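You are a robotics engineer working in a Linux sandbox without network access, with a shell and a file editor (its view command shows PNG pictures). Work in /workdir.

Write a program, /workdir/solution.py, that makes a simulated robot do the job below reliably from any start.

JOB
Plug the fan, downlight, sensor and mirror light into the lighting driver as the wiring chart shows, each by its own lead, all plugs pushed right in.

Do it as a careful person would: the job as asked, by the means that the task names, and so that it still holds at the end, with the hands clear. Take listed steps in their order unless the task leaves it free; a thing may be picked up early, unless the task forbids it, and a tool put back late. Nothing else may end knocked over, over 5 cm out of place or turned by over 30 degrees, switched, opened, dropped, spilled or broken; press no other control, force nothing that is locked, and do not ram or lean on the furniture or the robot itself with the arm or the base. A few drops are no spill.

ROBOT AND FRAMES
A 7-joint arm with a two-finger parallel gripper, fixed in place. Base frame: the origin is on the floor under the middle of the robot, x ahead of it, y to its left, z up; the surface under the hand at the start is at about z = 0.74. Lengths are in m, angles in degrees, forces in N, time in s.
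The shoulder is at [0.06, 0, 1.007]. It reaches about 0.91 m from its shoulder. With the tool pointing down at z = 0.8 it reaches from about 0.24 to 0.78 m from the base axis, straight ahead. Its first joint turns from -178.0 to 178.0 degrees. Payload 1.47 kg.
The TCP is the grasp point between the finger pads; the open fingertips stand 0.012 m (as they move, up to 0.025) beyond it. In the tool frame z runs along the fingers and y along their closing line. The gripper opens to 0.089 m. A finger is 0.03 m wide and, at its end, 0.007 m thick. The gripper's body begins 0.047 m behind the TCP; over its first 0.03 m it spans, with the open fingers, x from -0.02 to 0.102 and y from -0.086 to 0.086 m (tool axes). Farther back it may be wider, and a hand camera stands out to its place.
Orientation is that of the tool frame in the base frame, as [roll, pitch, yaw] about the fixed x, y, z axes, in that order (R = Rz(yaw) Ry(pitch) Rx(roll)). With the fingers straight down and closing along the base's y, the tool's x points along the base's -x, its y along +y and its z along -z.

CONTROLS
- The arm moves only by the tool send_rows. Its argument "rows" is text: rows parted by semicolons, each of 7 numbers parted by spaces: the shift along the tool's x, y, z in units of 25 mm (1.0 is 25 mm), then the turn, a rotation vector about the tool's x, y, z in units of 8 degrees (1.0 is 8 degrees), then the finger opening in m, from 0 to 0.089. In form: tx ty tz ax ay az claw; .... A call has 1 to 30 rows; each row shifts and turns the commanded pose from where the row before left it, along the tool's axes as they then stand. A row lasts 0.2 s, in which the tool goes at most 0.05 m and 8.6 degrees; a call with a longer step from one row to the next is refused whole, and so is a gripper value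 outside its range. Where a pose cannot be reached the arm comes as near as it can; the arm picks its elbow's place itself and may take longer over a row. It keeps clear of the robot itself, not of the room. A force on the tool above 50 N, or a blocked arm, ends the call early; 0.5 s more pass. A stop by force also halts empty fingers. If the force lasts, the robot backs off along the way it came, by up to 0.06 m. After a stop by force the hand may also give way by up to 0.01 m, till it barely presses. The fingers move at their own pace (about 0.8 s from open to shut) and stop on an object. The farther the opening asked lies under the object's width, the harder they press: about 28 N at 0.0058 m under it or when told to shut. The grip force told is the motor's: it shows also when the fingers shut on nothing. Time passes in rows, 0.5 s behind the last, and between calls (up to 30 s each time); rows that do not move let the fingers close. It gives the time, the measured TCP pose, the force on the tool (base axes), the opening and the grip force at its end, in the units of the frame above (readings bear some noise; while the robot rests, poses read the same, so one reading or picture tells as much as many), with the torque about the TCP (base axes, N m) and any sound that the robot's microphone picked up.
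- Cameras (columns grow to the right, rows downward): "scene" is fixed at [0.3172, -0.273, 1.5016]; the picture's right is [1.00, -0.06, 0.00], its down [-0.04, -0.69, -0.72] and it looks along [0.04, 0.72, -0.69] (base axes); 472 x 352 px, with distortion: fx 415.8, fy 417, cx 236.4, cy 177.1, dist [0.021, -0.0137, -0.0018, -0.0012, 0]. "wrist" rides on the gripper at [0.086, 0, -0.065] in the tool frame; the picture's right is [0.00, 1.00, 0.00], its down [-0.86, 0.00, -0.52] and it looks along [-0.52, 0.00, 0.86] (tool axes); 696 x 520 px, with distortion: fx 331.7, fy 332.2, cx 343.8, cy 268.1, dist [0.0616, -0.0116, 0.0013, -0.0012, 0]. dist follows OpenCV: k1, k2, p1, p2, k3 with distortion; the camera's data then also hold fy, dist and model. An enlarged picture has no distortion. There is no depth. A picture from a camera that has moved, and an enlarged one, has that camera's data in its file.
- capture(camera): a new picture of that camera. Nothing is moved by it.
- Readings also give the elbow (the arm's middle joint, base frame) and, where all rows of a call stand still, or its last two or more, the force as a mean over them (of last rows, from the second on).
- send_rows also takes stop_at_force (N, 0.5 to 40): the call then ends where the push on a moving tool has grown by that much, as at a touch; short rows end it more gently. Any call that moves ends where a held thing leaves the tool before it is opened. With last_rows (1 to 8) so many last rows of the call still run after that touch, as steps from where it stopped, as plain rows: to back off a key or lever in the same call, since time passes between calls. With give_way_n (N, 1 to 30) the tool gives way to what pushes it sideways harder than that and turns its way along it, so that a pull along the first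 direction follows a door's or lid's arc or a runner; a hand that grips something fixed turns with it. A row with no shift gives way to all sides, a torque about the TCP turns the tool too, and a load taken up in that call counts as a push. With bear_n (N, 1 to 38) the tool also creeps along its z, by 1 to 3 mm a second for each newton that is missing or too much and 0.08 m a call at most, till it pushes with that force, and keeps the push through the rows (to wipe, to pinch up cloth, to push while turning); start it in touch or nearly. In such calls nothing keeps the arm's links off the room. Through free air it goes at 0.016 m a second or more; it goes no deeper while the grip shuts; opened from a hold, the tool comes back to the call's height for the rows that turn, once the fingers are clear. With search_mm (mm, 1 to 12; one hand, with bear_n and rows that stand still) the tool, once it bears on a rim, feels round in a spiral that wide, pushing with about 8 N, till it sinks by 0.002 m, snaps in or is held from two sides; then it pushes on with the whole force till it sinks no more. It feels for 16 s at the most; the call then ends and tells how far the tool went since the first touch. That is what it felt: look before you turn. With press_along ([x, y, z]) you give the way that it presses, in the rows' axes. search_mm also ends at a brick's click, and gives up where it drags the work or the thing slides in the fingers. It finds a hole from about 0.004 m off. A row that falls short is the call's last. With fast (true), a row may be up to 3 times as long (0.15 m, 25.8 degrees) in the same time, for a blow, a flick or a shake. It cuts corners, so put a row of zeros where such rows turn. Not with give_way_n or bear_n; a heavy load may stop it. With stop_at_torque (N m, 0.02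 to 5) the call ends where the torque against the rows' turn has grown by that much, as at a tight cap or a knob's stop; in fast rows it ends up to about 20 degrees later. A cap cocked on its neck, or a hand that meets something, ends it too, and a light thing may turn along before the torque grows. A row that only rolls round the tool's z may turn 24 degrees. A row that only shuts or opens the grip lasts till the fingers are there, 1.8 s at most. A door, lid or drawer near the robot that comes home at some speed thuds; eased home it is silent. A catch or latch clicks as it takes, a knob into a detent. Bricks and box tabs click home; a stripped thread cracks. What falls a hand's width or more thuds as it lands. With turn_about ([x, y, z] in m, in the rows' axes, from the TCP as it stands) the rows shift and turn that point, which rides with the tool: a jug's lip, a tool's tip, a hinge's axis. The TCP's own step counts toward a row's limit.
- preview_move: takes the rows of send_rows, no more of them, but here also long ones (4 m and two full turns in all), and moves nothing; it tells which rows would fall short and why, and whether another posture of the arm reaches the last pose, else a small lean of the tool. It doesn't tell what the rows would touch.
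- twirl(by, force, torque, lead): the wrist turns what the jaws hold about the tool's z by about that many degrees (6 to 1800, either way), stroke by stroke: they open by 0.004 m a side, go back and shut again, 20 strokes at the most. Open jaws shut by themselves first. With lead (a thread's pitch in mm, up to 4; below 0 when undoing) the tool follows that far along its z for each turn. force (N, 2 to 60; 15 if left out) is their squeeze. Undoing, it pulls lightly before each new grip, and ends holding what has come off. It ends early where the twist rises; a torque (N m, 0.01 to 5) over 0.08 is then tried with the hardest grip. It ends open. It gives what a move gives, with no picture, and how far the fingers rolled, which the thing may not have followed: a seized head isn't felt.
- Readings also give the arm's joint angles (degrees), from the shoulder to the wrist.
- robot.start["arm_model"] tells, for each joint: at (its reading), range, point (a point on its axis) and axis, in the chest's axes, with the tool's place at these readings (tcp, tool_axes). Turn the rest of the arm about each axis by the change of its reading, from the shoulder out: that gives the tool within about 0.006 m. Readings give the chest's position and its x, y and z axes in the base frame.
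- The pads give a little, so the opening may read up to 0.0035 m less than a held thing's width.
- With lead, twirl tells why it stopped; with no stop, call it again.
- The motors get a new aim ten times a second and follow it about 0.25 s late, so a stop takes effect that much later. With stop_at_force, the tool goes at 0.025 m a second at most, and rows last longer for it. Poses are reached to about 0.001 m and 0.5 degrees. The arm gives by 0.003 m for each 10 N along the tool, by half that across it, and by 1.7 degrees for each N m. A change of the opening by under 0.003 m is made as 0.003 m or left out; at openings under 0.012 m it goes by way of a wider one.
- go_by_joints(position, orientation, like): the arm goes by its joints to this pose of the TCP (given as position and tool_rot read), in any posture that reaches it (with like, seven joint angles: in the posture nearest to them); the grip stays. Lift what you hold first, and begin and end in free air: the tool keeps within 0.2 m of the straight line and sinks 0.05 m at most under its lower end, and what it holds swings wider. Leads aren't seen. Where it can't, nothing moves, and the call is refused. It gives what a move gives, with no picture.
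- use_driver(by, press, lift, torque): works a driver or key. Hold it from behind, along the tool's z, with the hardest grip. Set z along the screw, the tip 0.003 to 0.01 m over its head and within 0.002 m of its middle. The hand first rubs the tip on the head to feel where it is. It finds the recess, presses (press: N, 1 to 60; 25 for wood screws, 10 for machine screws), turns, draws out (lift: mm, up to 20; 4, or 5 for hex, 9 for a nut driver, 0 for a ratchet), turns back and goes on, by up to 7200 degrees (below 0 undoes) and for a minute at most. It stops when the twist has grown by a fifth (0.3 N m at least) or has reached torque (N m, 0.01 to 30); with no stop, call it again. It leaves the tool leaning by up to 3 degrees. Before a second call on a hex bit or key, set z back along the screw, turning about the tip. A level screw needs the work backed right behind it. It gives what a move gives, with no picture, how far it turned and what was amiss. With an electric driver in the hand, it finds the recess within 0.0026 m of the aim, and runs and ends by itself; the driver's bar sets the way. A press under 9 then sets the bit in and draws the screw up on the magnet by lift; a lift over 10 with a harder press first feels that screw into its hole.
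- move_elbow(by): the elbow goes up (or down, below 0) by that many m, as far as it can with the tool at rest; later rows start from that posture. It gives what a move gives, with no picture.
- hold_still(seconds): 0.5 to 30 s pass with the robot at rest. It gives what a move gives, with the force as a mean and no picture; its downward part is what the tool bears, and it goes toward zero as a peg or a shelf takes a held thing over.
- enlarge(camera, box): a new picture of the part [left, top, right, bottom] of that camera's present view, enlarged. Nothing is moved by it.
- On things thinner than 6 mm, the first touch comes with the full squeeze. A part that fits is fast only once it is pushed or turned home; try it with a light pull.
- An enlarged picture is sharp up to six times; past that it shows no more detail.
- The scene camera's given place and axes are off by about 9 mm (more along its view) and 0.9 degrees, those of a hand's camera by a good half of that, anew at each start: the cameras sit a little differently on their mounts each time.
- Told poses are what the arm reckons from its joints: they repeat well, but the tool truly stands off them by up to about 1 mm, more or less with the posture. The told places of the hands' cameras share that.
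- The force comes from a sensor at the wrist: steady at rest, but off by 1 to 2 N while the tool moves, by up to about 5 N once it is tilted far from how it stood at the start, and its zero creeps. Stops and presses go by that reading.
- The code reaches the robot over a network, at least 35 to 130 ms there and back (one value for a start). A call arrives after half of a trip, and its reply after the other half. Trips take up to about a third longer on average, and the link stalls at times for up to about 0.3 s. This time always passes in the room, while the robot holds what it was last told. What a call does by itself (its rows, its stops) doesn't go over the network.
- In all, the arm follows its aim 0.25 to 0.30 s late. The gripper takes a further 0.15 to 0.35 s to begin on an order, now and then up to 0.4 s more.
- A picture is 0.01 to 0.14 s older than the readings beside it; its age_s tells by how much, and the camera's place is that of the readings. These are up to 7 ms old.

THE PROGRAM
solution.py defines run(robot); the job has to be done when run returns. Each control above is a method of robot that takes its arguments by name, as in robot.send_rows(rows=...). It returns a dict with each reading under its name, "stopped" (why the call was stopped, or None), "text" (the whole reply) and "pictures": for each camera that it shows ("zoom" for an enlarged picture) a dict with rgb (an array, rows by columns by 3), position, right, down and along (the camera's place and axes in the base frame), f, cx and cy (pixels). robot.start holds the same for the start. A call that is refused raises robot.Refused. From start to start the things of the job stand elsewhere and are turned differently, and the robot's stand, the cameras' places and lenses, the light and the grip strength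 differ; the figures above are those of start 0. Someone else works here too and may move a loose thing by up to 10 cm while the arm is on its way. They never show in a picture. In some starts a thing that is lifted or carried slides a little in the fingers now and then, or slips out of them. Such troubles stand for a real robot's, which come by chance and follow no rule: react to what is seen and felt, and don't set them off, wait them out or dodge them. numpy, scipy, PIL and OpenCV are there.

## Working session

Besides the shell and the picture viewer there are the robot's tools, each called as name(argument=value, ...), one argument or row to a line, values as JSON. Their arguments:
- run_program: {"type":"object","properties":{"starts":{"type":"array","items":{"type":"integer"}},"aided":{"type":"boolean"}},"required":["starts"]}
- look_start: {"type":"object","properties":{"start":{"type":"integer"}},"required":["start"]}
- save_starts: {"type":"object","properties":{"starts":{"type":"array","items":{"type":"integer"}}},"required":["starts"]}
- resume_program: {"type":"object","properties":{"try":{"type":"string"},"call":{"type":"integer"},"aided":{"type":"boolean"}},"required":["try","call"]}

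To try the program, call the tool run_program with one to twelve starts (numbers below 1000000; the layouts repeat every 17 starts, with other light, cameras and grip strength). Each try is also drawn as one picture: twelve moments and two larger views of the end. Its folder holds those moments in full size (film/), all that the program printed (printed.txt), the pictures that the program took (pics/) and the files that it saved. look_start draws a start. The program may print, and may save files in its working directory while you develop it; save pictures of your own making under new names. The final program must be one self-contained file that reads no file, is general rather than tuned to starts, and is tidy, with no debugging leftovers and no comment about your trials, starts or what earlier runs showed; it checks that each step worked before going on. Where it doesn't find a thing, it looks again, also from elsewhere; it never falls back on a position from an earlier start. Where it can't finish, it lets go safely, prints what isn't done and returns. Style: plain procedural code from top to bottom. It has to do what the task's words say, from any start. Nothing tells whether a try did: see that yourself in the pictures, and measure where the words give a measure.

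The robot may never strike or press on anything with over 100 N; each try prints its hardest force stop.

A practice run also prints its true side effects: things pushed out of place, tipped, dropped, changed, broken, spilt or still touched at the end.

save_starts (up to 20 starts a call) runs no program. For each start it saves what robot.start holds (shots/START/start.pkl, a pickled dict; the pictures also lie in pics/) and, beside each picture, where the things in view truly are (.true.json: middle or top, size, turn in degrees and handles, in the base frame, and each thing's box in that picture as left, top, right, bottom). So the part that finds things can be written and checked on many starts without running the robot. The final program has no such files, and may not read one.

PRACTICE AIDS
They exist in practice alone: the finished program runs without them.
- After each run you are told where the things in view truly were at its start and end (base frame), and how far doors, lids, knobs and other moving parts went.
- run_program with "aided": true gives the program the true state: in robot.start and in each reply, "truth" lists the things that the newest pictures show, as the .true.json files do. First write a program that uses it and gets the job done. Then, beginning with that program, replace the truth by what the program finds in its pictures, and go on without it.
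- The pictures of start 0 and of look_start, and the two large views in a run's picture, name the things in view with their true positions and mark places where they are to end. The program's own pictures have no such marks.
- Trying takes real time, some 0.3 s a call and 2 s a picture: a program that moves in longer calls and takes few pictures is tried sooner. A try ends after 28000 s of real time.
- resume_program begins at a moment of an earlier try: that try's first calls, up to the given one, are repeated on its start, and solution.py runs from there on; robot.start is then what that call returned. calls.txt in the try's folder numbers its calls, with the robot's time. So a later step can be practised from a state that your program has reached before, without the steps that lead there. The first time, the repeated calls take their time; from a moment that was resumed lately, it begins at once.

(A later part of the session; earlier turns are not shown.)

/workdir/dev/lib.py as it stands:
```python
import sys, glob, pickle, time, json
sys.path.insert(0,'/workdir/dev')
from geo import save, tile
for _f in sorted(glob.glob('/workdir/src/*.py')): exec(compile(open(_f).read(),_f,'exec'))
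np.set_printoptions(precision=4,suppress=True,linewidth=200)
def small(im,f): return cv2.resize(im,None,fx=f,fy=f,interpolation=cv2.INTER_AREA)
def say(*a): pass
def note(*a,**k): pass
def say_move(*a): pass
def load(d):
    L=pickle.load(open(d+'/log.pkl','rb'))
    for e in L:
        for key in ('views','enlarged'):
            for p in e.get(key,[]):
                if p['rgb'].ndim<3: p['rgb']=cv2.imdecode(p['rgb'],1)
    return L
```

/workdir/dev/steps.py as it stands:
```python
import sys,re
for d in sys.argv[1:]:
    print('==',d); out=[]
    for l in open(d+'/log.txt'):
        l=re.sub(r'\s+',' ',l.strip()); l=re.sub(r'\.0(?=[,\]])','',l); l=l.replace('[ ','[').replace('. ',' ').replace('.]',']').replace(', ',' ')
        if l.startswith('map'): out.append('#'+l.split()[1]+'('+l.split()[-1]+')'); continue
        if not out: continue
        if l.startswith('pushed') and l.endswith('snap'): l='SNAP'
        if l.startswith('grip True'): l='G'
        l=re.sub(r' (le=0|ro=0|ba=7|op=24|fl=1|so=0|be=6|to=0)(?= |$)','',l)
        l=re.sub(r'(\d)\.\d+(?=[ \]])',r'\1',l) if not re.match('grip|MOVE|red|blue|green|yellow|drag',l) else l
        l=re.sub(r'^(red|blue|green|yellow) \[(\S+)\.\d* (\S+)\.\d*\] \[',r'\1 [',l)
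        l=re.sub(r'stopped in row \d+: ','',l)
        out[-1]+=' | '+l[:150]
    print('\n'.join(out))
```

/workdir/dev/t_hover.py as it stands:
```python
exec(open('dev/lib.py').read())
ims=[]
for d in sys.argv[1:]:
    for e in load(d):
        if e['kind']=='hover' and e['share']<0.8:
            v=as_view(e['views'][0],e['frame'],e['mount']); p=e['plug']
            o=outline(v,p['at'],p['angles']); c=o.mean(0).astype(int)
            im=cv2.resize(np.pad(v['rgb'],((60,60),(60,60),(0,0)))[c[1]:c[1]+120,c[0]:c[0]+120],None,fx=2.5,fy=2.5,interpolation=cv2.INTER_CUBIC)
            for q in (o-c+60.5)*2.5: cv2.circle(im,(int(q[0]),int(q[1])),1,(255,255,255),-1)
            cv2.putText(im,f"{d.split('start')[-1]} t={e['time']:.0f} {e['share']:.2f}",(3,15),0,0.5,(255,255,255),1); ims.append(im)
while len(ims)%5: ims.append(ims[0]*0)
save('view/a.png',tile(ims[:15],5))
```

View /workdir/view/b.png

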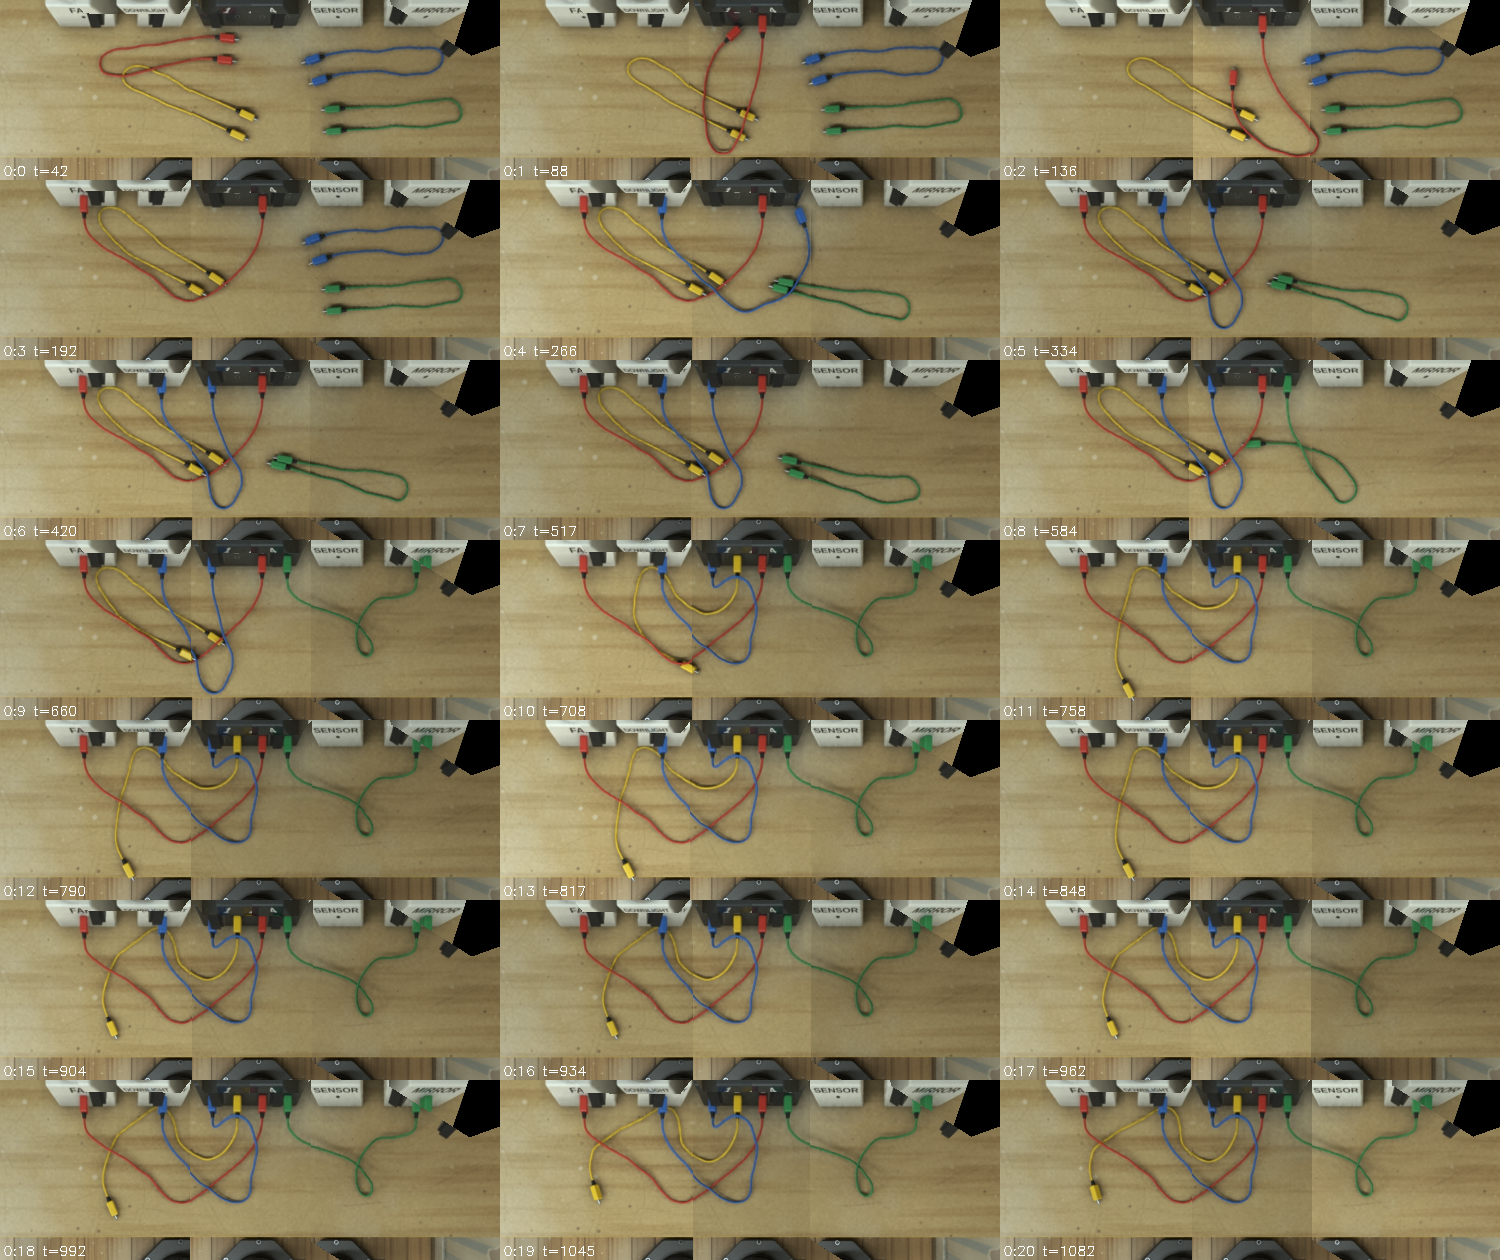

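View /workdir/view/a.png

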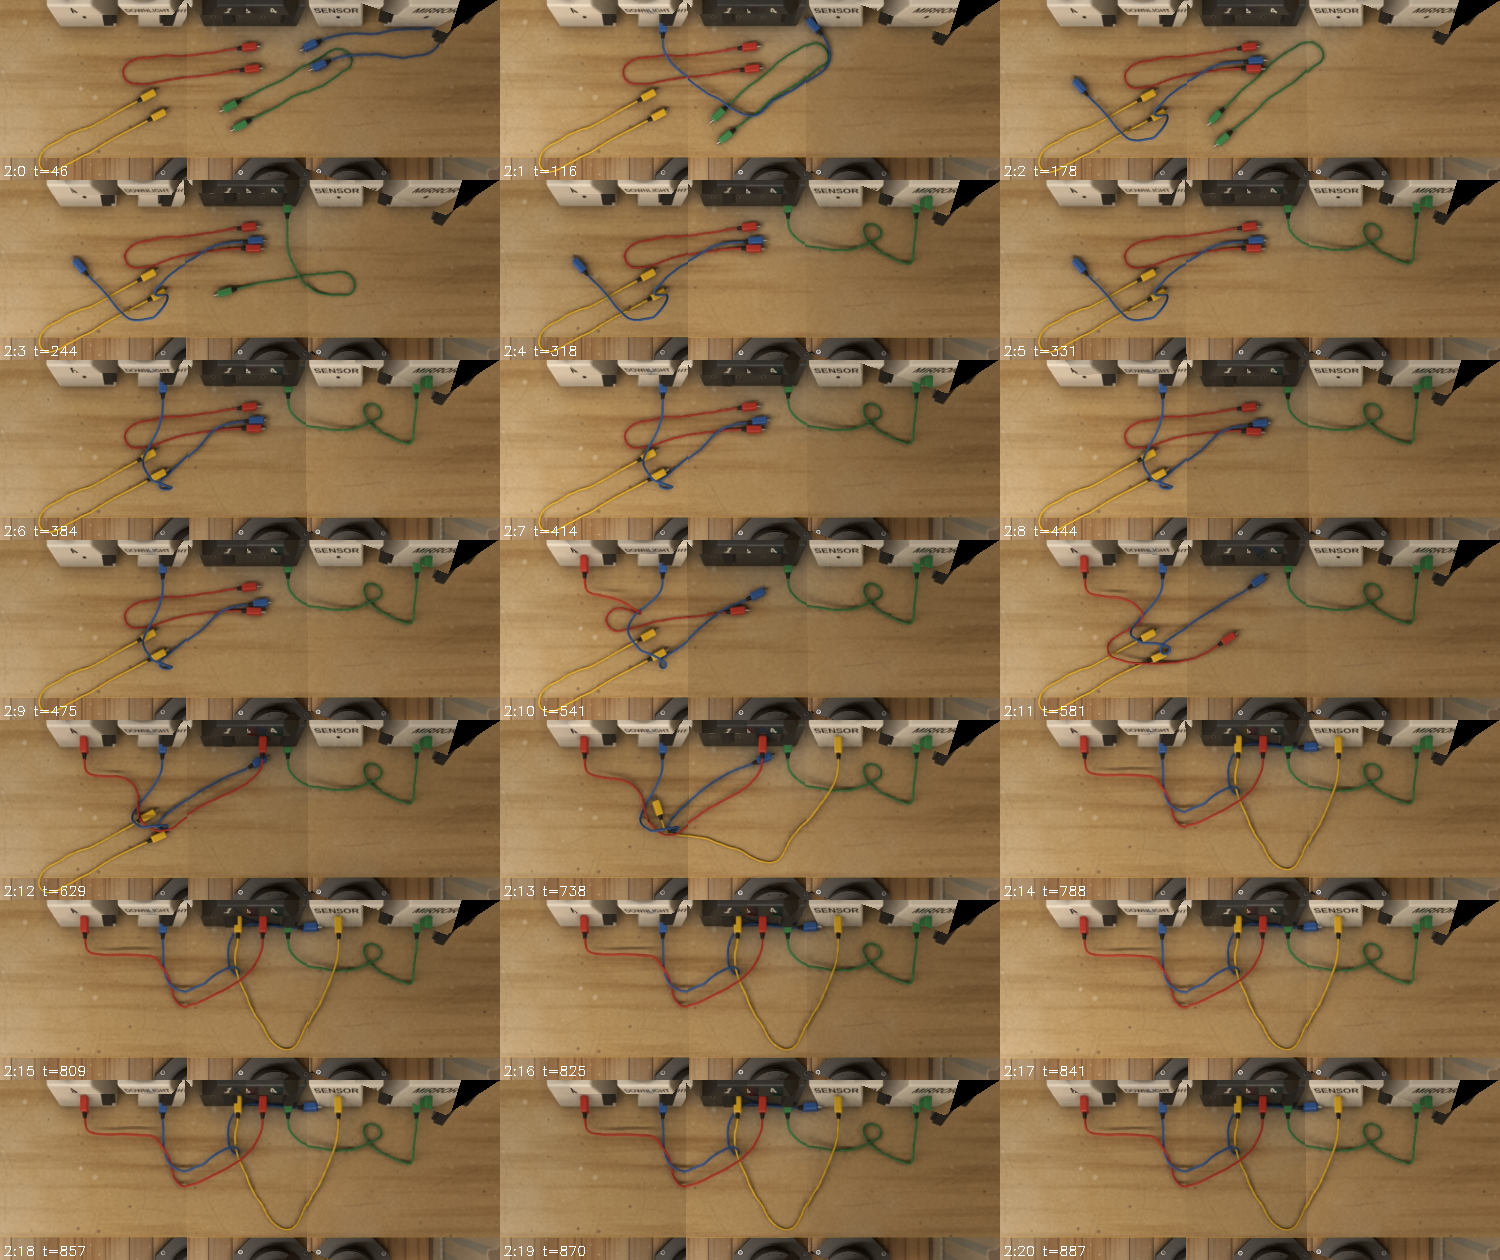

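```bash
cd /workdir; python3 dev/steps.py runs/016_start{8,15,16,1} | cut -c1-330 | grep -v "^#[0-9]*([0-9]) | [a-z]* [^|]*| plug in[^|]*| G | SNAP$"; python3 dev/t_hover.py runs/016_start{0,1,4,8,15,16}
```

```text
== runs/016_start8
#1(1) | red [-45 -44 7] [-76 0 2] -> 0.325 | shift tu=0 ro=10 ba=-14 be=2 to=0 to [-94 -54 28] -30.656 | G
#3(2) | blue [-107 -150 7] [80 0 -1] -> 0.18 | plug in tu=-360 to=0.05 | G | MOVE [-60 180 100] [-360 0 0] got [-58 174 99] [-359 0 0] F [0 0 0] 0.014 J [114 42 -57 102 40 59 175] None | MOVE [-59 174 150] [-359 0 0] got [-58 174 106] [-359 0 0] F [0 1 0] 0.0239 J [115 41 -59 102 40 60 175] None | MOVE [-120 174 250] [-359 0 0] 
#4(2) | blue [-50 168 7] [45 0 -0] -> 0.18 | plug in tu=-360 ba=17 | G | SNAP | MOVE [-120 180 250] [-360 0 0] got [-36 181 158] [-360 0 0] F [0 0 0] 0.0239 J [115 46 -66 92 43 72 176] None
#6(4) | green [-164 -55 7] [84 0 -1] -> -0.069 | green [-182 -316] None None -> -0.325 | green [-204 -296] None None -> -0.069 | green [-150 -228] None None -> -0.325 | shift tu=-360 ro=-28 ba=13 op=19 be=-1 to [-188 -125 30] -275.9377 | grip False short 1.5 width 0.0 | MOVE [-203 -66 80] [-276 0 -28] got [-202 -65 76] [-276 0 -
#7(4) | green [-161 -56 7] [83 0 -2] -> -0.069 | green [-140 -66 7] [86 0 -2] -> -0.325 | plug in tu=-360 ro=8 ba=17 op=20 be=3 to=0.857 | G | SNAP
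#9(6) | yellow [-231 60 7] [-101 0 2] -> -0.18 | plug in tu=0 ba=17 op=20 to=0.454 | grip False short 11.2 width 0.02 | not picked
#11(7) | yellow [-262 68] None None -> -0.18 | yellow [-262 68] None None -> -0.18 | yellow [-80 28] None None -> -0.18 | drag [-188 49.5 12.5] 0.1 to [-114.6 -13.9 31.2] 0.0 | G
#12(7) | yellow [-262 38] None None -> -0.18 | yellow [-262 42] None None -> -0.18 | yellow [-80 24] None None -> -0.18 | drag [-251.5 41.5 12.5] 0.034 to [-157.5 7.3 31.5] 0.0 | G
#13(7) | yellow [-262 18] None None -> -0.18 | yellow [-262 20] None None -> -0.18 | yellow [-80 18] None None -> -0.18 | drag [-229 22.5 24.5] 0.034 to [-135 -11.7 43.5] 0.0 | G
#14(7) | yellow [-262 2] None None -> -0.18 | yellow [-262 6] None None -> -0.18 | MOVE [-7 6 148] [-5 -12 0] got [-34 36 147] [-5 -4 0] F [0 1 0] 0.0239 J [175 -69 -90 94 -65 91 -131] None | yellow [-78 12] None None -> -0.18 | drag [-227.5 10.5 20 ] 0.034 to [-133.5 -23.7 39 ] 0.0 | G
#15(7) | yellow [-262 -14] None None -> -0.18 | yellow [-262 -10] None None -> -0.18 | MOVE [-7 6 148] [-5 -12 0] got [-35 37 146] [-5 -4 0] F [1 0 0] 0.0244 J [175 -66 -92 95 -63 89 -131] None | yellow [-78 12] None None -> -0.18 | drag [-229.5 -2 18.5] 0.034 to [-135.5 -36.2 37.5] 0.0 | G
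#16(7) | yellow [-262 -30] None None -> -0.18 | yellow [-262 -26] None None -> -0.18 | yellow [-78 8] None None -> -0.18 | drag [-231.2 -15.5 17 ] 0.034 to [-137.3 -49.7 36 ] 0.0 | G
#17(7) | yellow [-262 -48] None None -> -0.18 | yellow [-262 -44] None None -> -0.18 | yellow [-76 4] None None -> -0.18 | drag [-233 -33 17] 0.034 to [-139 -67.2 36 ] 0.0 | G
#18(7) | yellow [-262 -56] None None -> -0.18 | yellow [-262 -52] None None -> -0.18 | yellow [-76 4] None None -> -0.18 | drag [-84 -16.5 3.5] 0.064 to [-90.9 22.9 23 ] 40.0 | G | doubted [-0 22 36]
#19(6) | yellow [-15.2 22.9] None None -> 0.023
#20(6) | real 1406 maps 21
== runs/016_start15
#3(3) | red [-25 -53 7] [-89 0 4] -> 0.325 | drag [-72 -8.5 24.5] 0.07 to [-52 26.1 43.5] 0.0 | G | MOVE [-72 -8 92] [-46 0 0] got [-71 -9 68] [-46 0 0] F [2 2 -2] 0.0032 J [21 25 34 117 -20 43 -112] the force on the tool changed by
#4(3) | red [-25 -54 7] [-89 0 5] -> 0.325 | no rough hold | nothing to do
#5(3) | red [-25 -54 7] [-89 0 5] -> 0.325 | no rough hold | nothing to do
#9(6) | yellow [-155 48 7] [215 0 -2] -> 0.023 | shift tu=-360 ro=20 ba=21 be=-0 to=0 to [-112 15 31 ] -145.3493 | G
#11(7) | red [-15 -95 7] [-80 0 4] -> 0.325 | no rough hold | nothing to do
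#12(7) | red [-15 -95 7] [-81 0 4] -> 0.325 | no rough hold | nothing to do
#13(7) | red [-13.7 -99 ] [-15 -95 7] [-80 0 4] -> 0.325 | no rough hold | nothing to do
#14(7) | red [-15 -95 7] [-80 0 4] -> 0.325 | no rough hold | nothing to do
#15(7) | red [-15 -95 7] [-80 0 4] -> 0.325 | no rough hold | nothing to do
#16(7) | red [-15 -95 7] [-80 0 4] -> 0.325 | no rough hold | nothing to do
#17(7) | red [-15 -95 7] [-80 0 4] -> 0.325 | no rough hold | nothing to do
#18(7) | red [-15 -95 7] [-81 0 4] -> 0.325 | no rough hold | nothing to do
#19(7) | red [-15 -95 7] [-80 0 4] -> 0.325 | no rough hold | nothing to do
#20(7) | real 837 maps 21
== runs/016_start16
#3(3) | blue [-2 120 7] [90 0 -2] -> 0.069 | no rough hold | nothing to do
#4(3) | blue [-2 121 7] [91 0 -2] -> 0.069 | no rough hold | nothing to do
#5(3) | green [-226.6 -48 ] [-217 -39 7] [171 0 -1] -> -0.069 | plug in tu=-360 ba=17 to=0.673 | G | search 4 [-10 0 -0] | SNAP
#6(4) | green [-84.3 -59.1] None None -> -0.326 | no rough hold | nothing to do
#7(4) | green [-83.8 -59.9] None None -> -0.326 | no rough hold | nothing to do
#8(4) | yellow [-126 -27 7] [-71 0 -0] -> -0.18 | plug in tu=0 ba=17 op=20 to=0.309 | G | MOVE [-62 -180 100] [0 0 0] got [-85 -125 100] [-22 0 0] F [0 2 0] 0.0141 J [32 -6 -38 145 -5 40 -160] the force on the tool changed by | doubted [-0 180 36 ]
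#9(3) | yellow [-70.3 -7 ] [-69 -9 7] [-33 0 -2] -> 0.023 | yellow [-65 -134.6] [-69 -132 7] [-31 0 -1] -> -0.18 | shift tu=0 ba=-14 to=0 to [-111 -152 26 ] 0.0 | G
#11(4) | yellow [-64 -4 9] [-35 -16 -2] -> 0.023 | plug in tu=0 ba=17 op=20 to=0.517 | grip False short 6.0 width 0.0201 | not picked
#13(5) | green [-3 -104 10] [-25 -13 3] -> -0.326 | no rough hold | nothing to do
#14(5) | green [-3 -105 10] [-25 -13 -2] -> -0.326 | no rough hold | nothing to do
#15(5) | blue [-15 180.2] None None -> 0.18
#16(5) | blue [-112 50 13] [11 -28 0] -> 0.18 | plug in tu=0 ba=17 | G | search 4 [-2 0 -0] | search 7 [12 -2 -3 ] | pushed [15 3 6]
#17(5) | blue [-99 -58 11] [47 3 19] -> 0.069 | blue [-61.3 137 ] [-63 138 11] [-42 -2 -51] -> 0.18 | plug in tu=0 | G | search 4 [-8 -0 -0] | SNAP
#18(6) | blue [-100 -58 11] [48 -0 -2] -> 0.069 | shift tu=-360 ro=-28 ba=-5 op=19 be=2 to=0 to [-119 -21 26] -312.2733 | grip False short 12.7 width 0.0192 | not picked
#20(7) | real 1191 maps 21
== runs/016_start1
#6(6) | yellow [-218.3 148 ] [-219 150 7] [-61 0 2] -> 0.023 | yellow [-262 252] None None -> -0.18 | yellow [-262 324] None None -> -0.18 | yellow [-204 220] None None -> 0.023 | shift tu=0 ro=10 ba=-5 op=19 be=3 to=0 to [-155 248 28] -16.1958 | G | doubted [-0 180 36]
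#7(5) | blue [-15.1 180.6] None None -> 0.181
#8(5) | blue [-79 287] [-80 287 12] [30 -28 -3] -> 0.181 | plug in tu=0 le=10 ro=8 ba=17 fl=4 be=2.48 | grip False short 0.8 width 0.0 | not picked
#9(5) | blue [-81 290 12] [34 -28 -3] -> 0.181 | plug in tu=0 ro=15 ba=17 fl=4 be=2 to=0.176 | grip False short 0.8 width 0.0 | not picked
#10(5) | blue [-80 291 9] [39 -5 -1] -> 0.181 | shift tu=-360 le=15 ro=20 ba=-22 op=19 be=-1 to=0 to [-92 345 29] -321.3922 | G
#12(6) | yellow [-183 174 5] [-54 -22 3] -> -0.18 | yellow [-153 245 7] [-5 0 3] -> 0.023 | plug in tu=0 | G | SNAP
#13(7) | yellow [-183 173 7] [-56 0 1] -> -0.18 | shift tu=0 ba=-22 op=19 fl=4 be=2 to=0 to [-146 257 29] -11.25 | grip False short 1.1 width 0.0 | not picked
#14(7) | yellow [-155.2 207.6] None None -> -0.18 | no hold [-212 190 3] | nothing to do
#15(7) | yellow [-155 207 7] [18 0 2] -> -0.18 | drag [-221.7 186.5 5 ] 0.07 to [-233.9 255.4 24 ] 0.0 | G | MOVE [-234 255 73] [31 0 0] got [-226 229 73] [31 0 0] F [4 2 -1] 0.003 J [67 15 19 127 -8 39 -163] the force on the tool changed by | MOVE [-224 229 77] [30 1 0] got [-228 228 73] [30 0 0] F [4 2 -1] 0.0243 J [66 14 21 1
#17(7) | blue [-15.1 180.6] None None -> 0.181
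#19(8) | real 1092 maps 20
```

View /workdir/view/a.png

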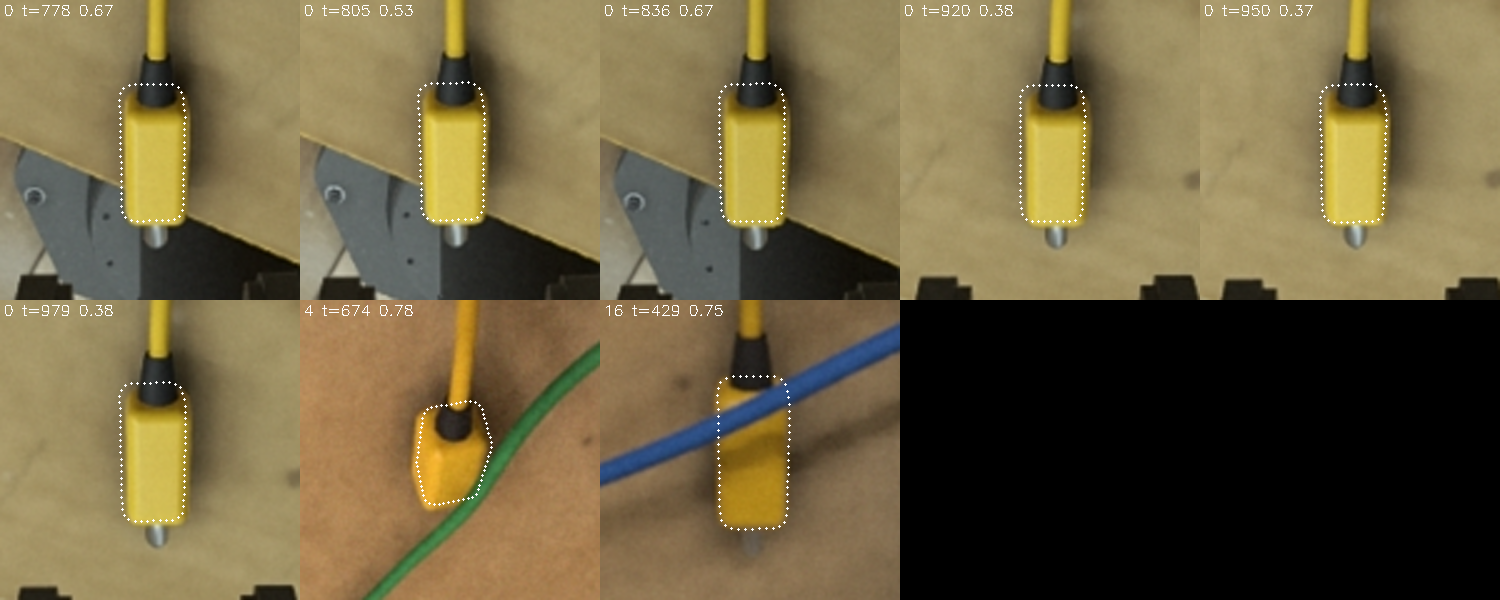

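```bash
cd /workdir && wc -l src/*.py && cat src/00_head.py src/10_camera.py src/15_colour.py src/20_motion.py
```

```text
   62 src/00_head.py
   90 src/10_camera.py
   30 src/15_colour.py
  121 src/20_motion.py
   47 src/30_driver.py
   77 src/31_sockets.py
   72 src/40_chart.py
   29 src/45_survey.py
  200 src/50_leads.py
  181 src/60_grasp.py
  193 src/70_act.py
   98 src/80_plan.py
   24 src/90_run.py
 1224 total
"""Wire four fittings to the lighting driver, each by the lead that the wiring chart names.

Most of the work is done in the row's frame: its origin is on the table under the middle of the driver's
front, x points into the sockets, y to the left along the row of boxes, and z up. A plug is held from
above with its pin along the tool's -x, so that the hand camera looks over it at the socket.
"""
import itertools

import cv2
import numpy as np
from scipy import ndimage
from scipy.optimize import least_squares, linear_sum_assignment
from scipy.sparse.csgraph import dijkstra
from scipy.spatial import cKDTree
from scipy.spatial.transform import Rotation

# The robot and the parts (m).
TABLE_Z = 0.74
TABLE_FRONT = -0.264
SHOULDER = np.array([0.06, 0.0, 1.007])
WIDE_OPEN = 0.089
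AJAR = 0.024
FINGERTIP = 0.025                       # beyond the TCP, with the fingers nearly shut
BOX_HEIGHT = 0.070
CARRY_HEIGHT = 0.10
TRAVEL_HEIGHT = 0.15
SWING_HEIGHT = 0.25
TOUCH_FORCE, SNAG_FORCE, PUSH_FORCE = 4, 6, 24
MOST_STEPS = 20
MOST_STRAIN = 55
SOCKET_HEIGHT = 0.036
SOCKET_RADIUS = 0.0036
DRIVER_TOP = (0.095, 0.185)
DRIVER_LABEL = (0.041, 0.100)
PLUG_HALF = np.array([0.015, 0.007, 0.007])
PLUG_ROUNDING = 0.003
PIN_LENGTH = 0.010
CABLE_WIDTH = 0.004
LEAD_LENGTH = 0.56

# What a pixel shows. A lead's hue is log(red / green) and log(blue / green), less those of the table.
BLUE, YELLOW, RED, GREEN, DARK, BARE, HIDDEN = range(7)
NAMES = {BLUE: "blue", YELLOW: "yellow", RED: "red", GREEN: "green"}
HUES = {BLUE: (-0.63, 0.85), YELLOW: (0.03, -0.92), RED: (0.87, 0.14), GREEN: (-0.85, -0.17)}
DIMMEST = {BLUE: 0.30, YELLOW: 0.55, RED: 0.42, GREEN: 0.27}        # anything dimmer is its glow or its reflection

BASE_FRAME = (np.zeros(3), np.eye(3))
FINGERS_DOWN = np.diag([-1.0, 1.0, -1.0])



# Where the hand camera stands to measure the sockets: x, y, z, and the tool's heading and pitch.
SOCKET_VIEWS = ((-0.09, 0.36, 0.19, -55, 0), (-0.16, 0.28, 0.15, 10, 25), (-0.14, 0.22, 0.18, 30, 5),
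                (-0.16, 0.12, 0.15, 0, 25), (-0.16, -0.02, 0.15, -10, 25), (-0.09, 0.0, 0.19, -65, 0),
                (-0.16, -0.15, 0.15, -20, 25), (-0.16, -0.28, 0.15, -25, 25), (-0.10, -0.22, 0.19, -70, 0))

# The hand as blocks, each from some height over the fingertips on: that height, its least and greatest tool x,
# and how far it stands out beyond a finger's pad.
FINGER_WIDTH, FINGER_END = 0.030, 0.007
HAND = ((0.0, -0.015, 0.015, 0.007), (0.016, -0.015, 0.015, 0.014), (0.043, -0.017, 0.017, 0.021),
        (0.051, -0.019, 0.019, 0.027), (0.057, -0.020, 0.020, 0.033), (0.062, -0.020, 0.020, 0.043),
        (0.066, -0.020, 0.020, 0.051), (0.071, -0.022, 0.103, 0.040), (0.095, -0.040, 0.103, 0.051))
# ---------------------------------------------------------------- camera geometry

def unit(v):
    v = np.asarray(v, float)
    return v / np.maximum(np.linalg.norm(v, axis=-1, keepdims=True), 1e-12)


def level(heading):
    """The level unit vector of a heading in degrees."""
    return np.array([np.cos(np.radians(heading)), np.sin(np.radians(heading)), 0.0])


def bearing(v):
    return float(np.degrees(np.arctan2(v[1], v[0])))


def wrap(angle):
    return (angle + 180.0) % 360.0 - 180.0


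def as_view(picture, frame, mount):
    """A picture with its camera put into the given frame and corrected by the mount's error."""
    origin, basis = frame
    axes = np.array([picture["right"], picture["down"], picture["along"]], float)
    left, _, right = np.linalg.svd(axes)
    axes = left @ right @ basis
    eye = (np.asarray(picture["position"], float) - origin) @ basis + mount[:3] @ axes
    return {"told": picture, "rgb": np.asarray(picture["rgb"])[..., :3], "eye": eye,
            "axes": Rotation.from_rotvec(mount[3:]).as_matrix() @ axes,
            "focus": np.array([picture["f"], picture.get("fy", picture["f"])], float),
            "centre": np.array([picture["cx"], picture["cy"]], float),
            "dist": np.asarray(picture.get("dist", np.zeros(5)), float)}


def distort(xy, dist):
    k1, k2, p1, p2, k3 = dist
    x, y = xy[..., 0], xy[..., 1]
    r2 = x * x + y * y
    gain = 1 + r2 * (k1 + r2 * (k2 + r2 * k3))
    return np.stack([x * gain + 2 * p1 * x * y + p2 * (r2 + 2 * x * x),
                     y * gain + 2 * p2 * x * y + p1 * (r2 + 2 * y * y)], -1)


def project(view, points):
    """The pixels of points; those behind or far beside the camera land outside the picture."""
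    local = (np.asarray(points, float) - view["eye"]) @ view["axes"].T
    xy = local[..., :2] / np.maximum(local[..., 2:], 1e-6)
    far = (xy ** 2).sum(-1, keepdims=True) > 2.5
    return np.where(far, -1000.0, distort(np.where(far, 0.0, xy), view["dist"]) * view["focus"] + view["centre"])


def rays(view, pixels):
    seen = (np.asarray(pixels, float) - view["centre"]) / view["focus"]
    xy = seen
    for _ in range(8):
        xy = xy + seen - distort(xy, view["dist"])
    return unit(np.concatenate([xy, np.ones_like(xy[..., :1])], -1) @ view["axes"])


def on_plane(view, pixels, axis, value):
    """Where the pixels' rays meet the plane on which the given coordinate has the given value."""
    ray = rays(view, pixels)
    return view["eye"] + ray * ((value - view["eye"][axis]) / ray[..., axis])[..., None]


def grid(corner, across, down, columns, rows):
    """The points of a flat grid, as an array of rows by columns by 3."""
    i, j = np.meshgrid(np.arange(columns), np.arange(rows))
    return np.asarray(corner, float) + i[..., None] * np.asarray(across) + j[..., None] * np.asarray(down)


def sample(view, image, points):
    """The image's values at the points, and which of the points are in the picture."""
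    uv = project(view, points).astype(np.float32)
    height, width = image.shape[:2]
    inside = (uv[..., 0] >= 0) & (uv[..., 1] >= 0) & (uv[..., 0] <= width - 1) & (uv[..., 1] <= height - 1)
    if image.ndim == 3:
        return cv2.remap(image, uv[..., 0], uv[..., 1], cv2.INTER_LINEAR), inside
    return ndimage.map_coordinates(image, [uv[..., 1], uv[..., 0]], np.float32, order=1), inside


def grey(view):
    return view["rgb"].astype(np.float32).mean(2)


def disc(diameter):
    size = max(1, int(round(diameter))) | 1
    return cv2.getStructuringElement(cv2.MORPH_ELLIPSE, (size, size))


def chroma(rgb):
    """log(red / green) and log(blue / green): the same in light and shade."""
    smooth = cv2.GaussianBlur(rgb.astype(np.float32), (0, 0), 0.8) + 4
    return np.log(smooth[..., [0, 2]] / smooth[..., 1:2])


def colours_in(job, view):
    """The picture with each pixel marked as a lead's colour, as DARK, or as BARE."""
    if "colours" not in view:
        tint = chroma(view["rgb"]) - job["table_colour"]
        brightness = cv2.GaussianBlur(view["rgb"].max(2).astype(np.float32), (0, 0), 0.8)
        brightness /= np.percentile(brightness, 70)
        marks = np.where(brightness < 0.33, DARK, BARE).astype(np.uint8)
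        for colour, hue in HUES.items():
            hue = np.array(hue, np.float32) / np.dot(hue, hue)
            toward, aside = tint @ hue, np.abs(tint[..., 0] * hue[1] - tint[..., 1] * hue[0])
            marks[(toward > 0.5) & (aside < 0.45 * toward) & (brightness > DIMMEST[colour])] = colour
        view["colours"] = marks
    return view["colours"]


def colours_at(job, view, points, marks=None):
    """The marks of the points in the hand camera's picture; HIDDEN outside it and behind the fingers."""
    marks = colours_in(job, view) if marks is None else marks
    uv = np.rint(project(view, points)).astype(int)
    inside = ((uv >= 0) & (uv < marks.shape[::-1])).all(-1)
    local = (points - view["eye"]) @ view["axes"].T
    across, down = local[..., 0] / local[..., 2], local[..., 1] / local[..., 2]
    seen = inside & ((down < 0.19) | (np.abs(across) > 0.07 + 0.8 * down))
    return np.where(seen, marks[uv[..., 1] * seen, uv[..., 0] * seen], HIDDEN).astype(np.uint8)
# ---------------------------------------------------------------- moving and looking

def tool_axes(heading, pitch=0.0, roll=0.0):
    """The tool's axes: its -x has that heading, pitch swings the fingers ahead, roll swings them to the left."""
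    return Rotation.from_euler("ZXY", [heading, roll, -pitch], degrees=True).as_matrix() @ FINGERS_DOWN


def azimuth(job, point):
    """The heading from the shoulder to a point."""
    origin, basis = job["frame"]
    return bearing(np.asarray(point) - (SHOULDER - origin) @ basis)


def tool_pose(job):
    """The TCP and the tool's heading, pitch and roll. The heading counts the wrist's whole turns."""
    origin, basis = job["frame"]
    reading = job["reading"]
    position = (np.array(reading["position"], float) - origin) @ basis
    axes = basis.T @ Rotation.from_euler("xyz", reading["tool_rot"], degrees=True).as_matrix()
    heading, roll, pitch = Rotation.from_matrix(axes @ FINGERS_DOWN).as_euler("ZXY", degrees=True)
    by_wrist = azimuth(job, position) - 180.0 - reading["joint angles"][6]
    return position, np.array([by_wrist + wrap(heading - by_wrist), -pitch, roll])


def rows_between(job, start, end, step, turn_step):
    """The rows of a straight move from one position and set of angles to another."""
    shift, turn = np.subtract(end[0], start[0]), np.subtract(end[1], start[1])
    count = int(np.ceil(max(np.linalg.norm(shift) / step, np.abs(turn).sum() / turn_step, 1.0)))
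    axes = [tool_axes(*(start[1] + turn * k / count)) for k in range(count + 1)]
    return [[*(shift / count @ a / 0.025), *(Rotation.from_matrix(a.T @ b).as_rotvec(degrees=True) / 8.0), job["claw"]]
            for a, b in zip(axes, axes[1:])]


def as_text(rows):
    return "; ".join(" ".join(f"{value:.5f}" for value in row) for row in rows)


def send(job, rows, **options):
    job["reading"] = job["robot"].send_rows(rows=as_text(rows), **options)
    job["heard"] += str(job["reading"].get("heard", ""))
    return job["reading"]


def move(job, position, angles=None, step=0.04, **options):
    """Go in a straight line to a position and to a heading, pitch and roll. Tells whether the tool got there."""
    start = tool_pose(job)
    angles = start[1] if angles is None else angles
    rows = rows_between(job, start, (position, angles), step, 8.0)
    for first in range(0, len(rows), 30):
        reading = send(job, rows[first:first + 30], **options)
        if reading["stopped"] or "out of reach" in reading["text"]:
            break
    reached, reached_angles = tool_pose(job)
    say_move(job, position, angles, options)
    return (not reading["stopped"] and np.linalg.norm(reached - position) < 0.004
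            and np.abs(reached_angles - angles).max() < 3.0)


def facing(job, point):
    """The heading nearest to the boxes' that the wrist can take over that point."""
    return min(azimuth(job, point) - 10.0, 0.0)


def unwind(job, position):
    """If the elbow has swung aside or the wrist is wound up, go up, and by the joints to a plain posture over that place."""
    origin, basis = job["frame"]
    (start, angles), joints, heading = tool_pose(job), job["reading"]["joint angles"], facing(job, position)
    if abs(joints[0] - bearing(job["reading"]["position"] - SHOULDER)) < 45 and abs(angles[0] - heading) < 120:
        return
    move(job, [min(start[0], -0.12), start[1], max(start[2], SWING_HEIGHT)])
    place = origin + basis @ [position[0], position[1], max(position[2], SWING_HEIGHT)]
    like = [bearing(place - SHOULDER), 20, 0, 100, 0, 60, azimuth(job, position) - 180 - heading]
    orientation = Rotation.from_matrix(basis @ tool_axes(heading)).as_euler("xyz", degrees=True)
    try:
        if tool_pose(job)[0][2] > SWING_HEIGHT - 0.04:
            job["reading"] = job["robot"].go_by_joints(position=place.tolist(), orientation=orientation.tolist(), like=like)
    except job["robot"].Refused as refusal:
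        print("The arm keeps its posture:", refusal)


def within_reach(job, poses):
    """Whether the arm could go through these poses from where it stands."""
    poses = [tool_pose(job)] + list(poses)
    rows = [row for a, b in zip(poses, poses[1:]) for row in rows_between(job, a, b, 0.25, 45.0)]
    return "short" not in job["robot"].preview_move(rows=as_text(rows))["text"]


def set_claw(job, opening):
    """Open or shut the fingers; gives the width that they came to."""
    job["claw"] = opening
    return send(job, [[0, 0, 0, 0, 0, 0, opening]])["grip_width"]


def look(job, camera="wrist", box=None):
    if box is None:
        picture = job["robot"].capture(camera=camera)["pictures"][camera]
    else:
        picture = job["robot"].enlarge(camera=camera, box=[int(v) for v in box])["pictures"]["zoom"]
    return as_view(picture, job["frame"], job["mount"] if camera == "wrist" else np.zeros(6))


def look_from(job, eye, angles):
    """Put the hand camera at that place, with the tool at those angles, and take a picture."""
    move(job, np.asarray(eye, float) - tool_axes(*angles) @ job["eye"], angles)
    return look(job)


def close_up(job, view, target, size):
    """The part of the hand camera's view that shows that much around the target, enlarged."""
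    height, width = view["rgb"].shape[:2]
    half = np.array([width / height, 1.0]) * view["focus"][0] * size / 2 / np.linalg.norm(target - view["eye"])
    half = np.minimum(half, [width / 2, height / 2])
    middle = np.clip(project(view, target), half, [width, height] - half)
    return look(job, box=[*(middle - half), *(middle + half)])


def look_at(job, target, eye):
    """A picture from that place, with the target clear of the fingers."""
    heading = facing(job, target)
    pitch = 0.7 * np.degrees(np.arctan2(np.subtract(target, eye) @ level(heading), eye[2] - target[2])) - 12.0
    return look_from(job, eye, (heading, pitch, 0.0))
```

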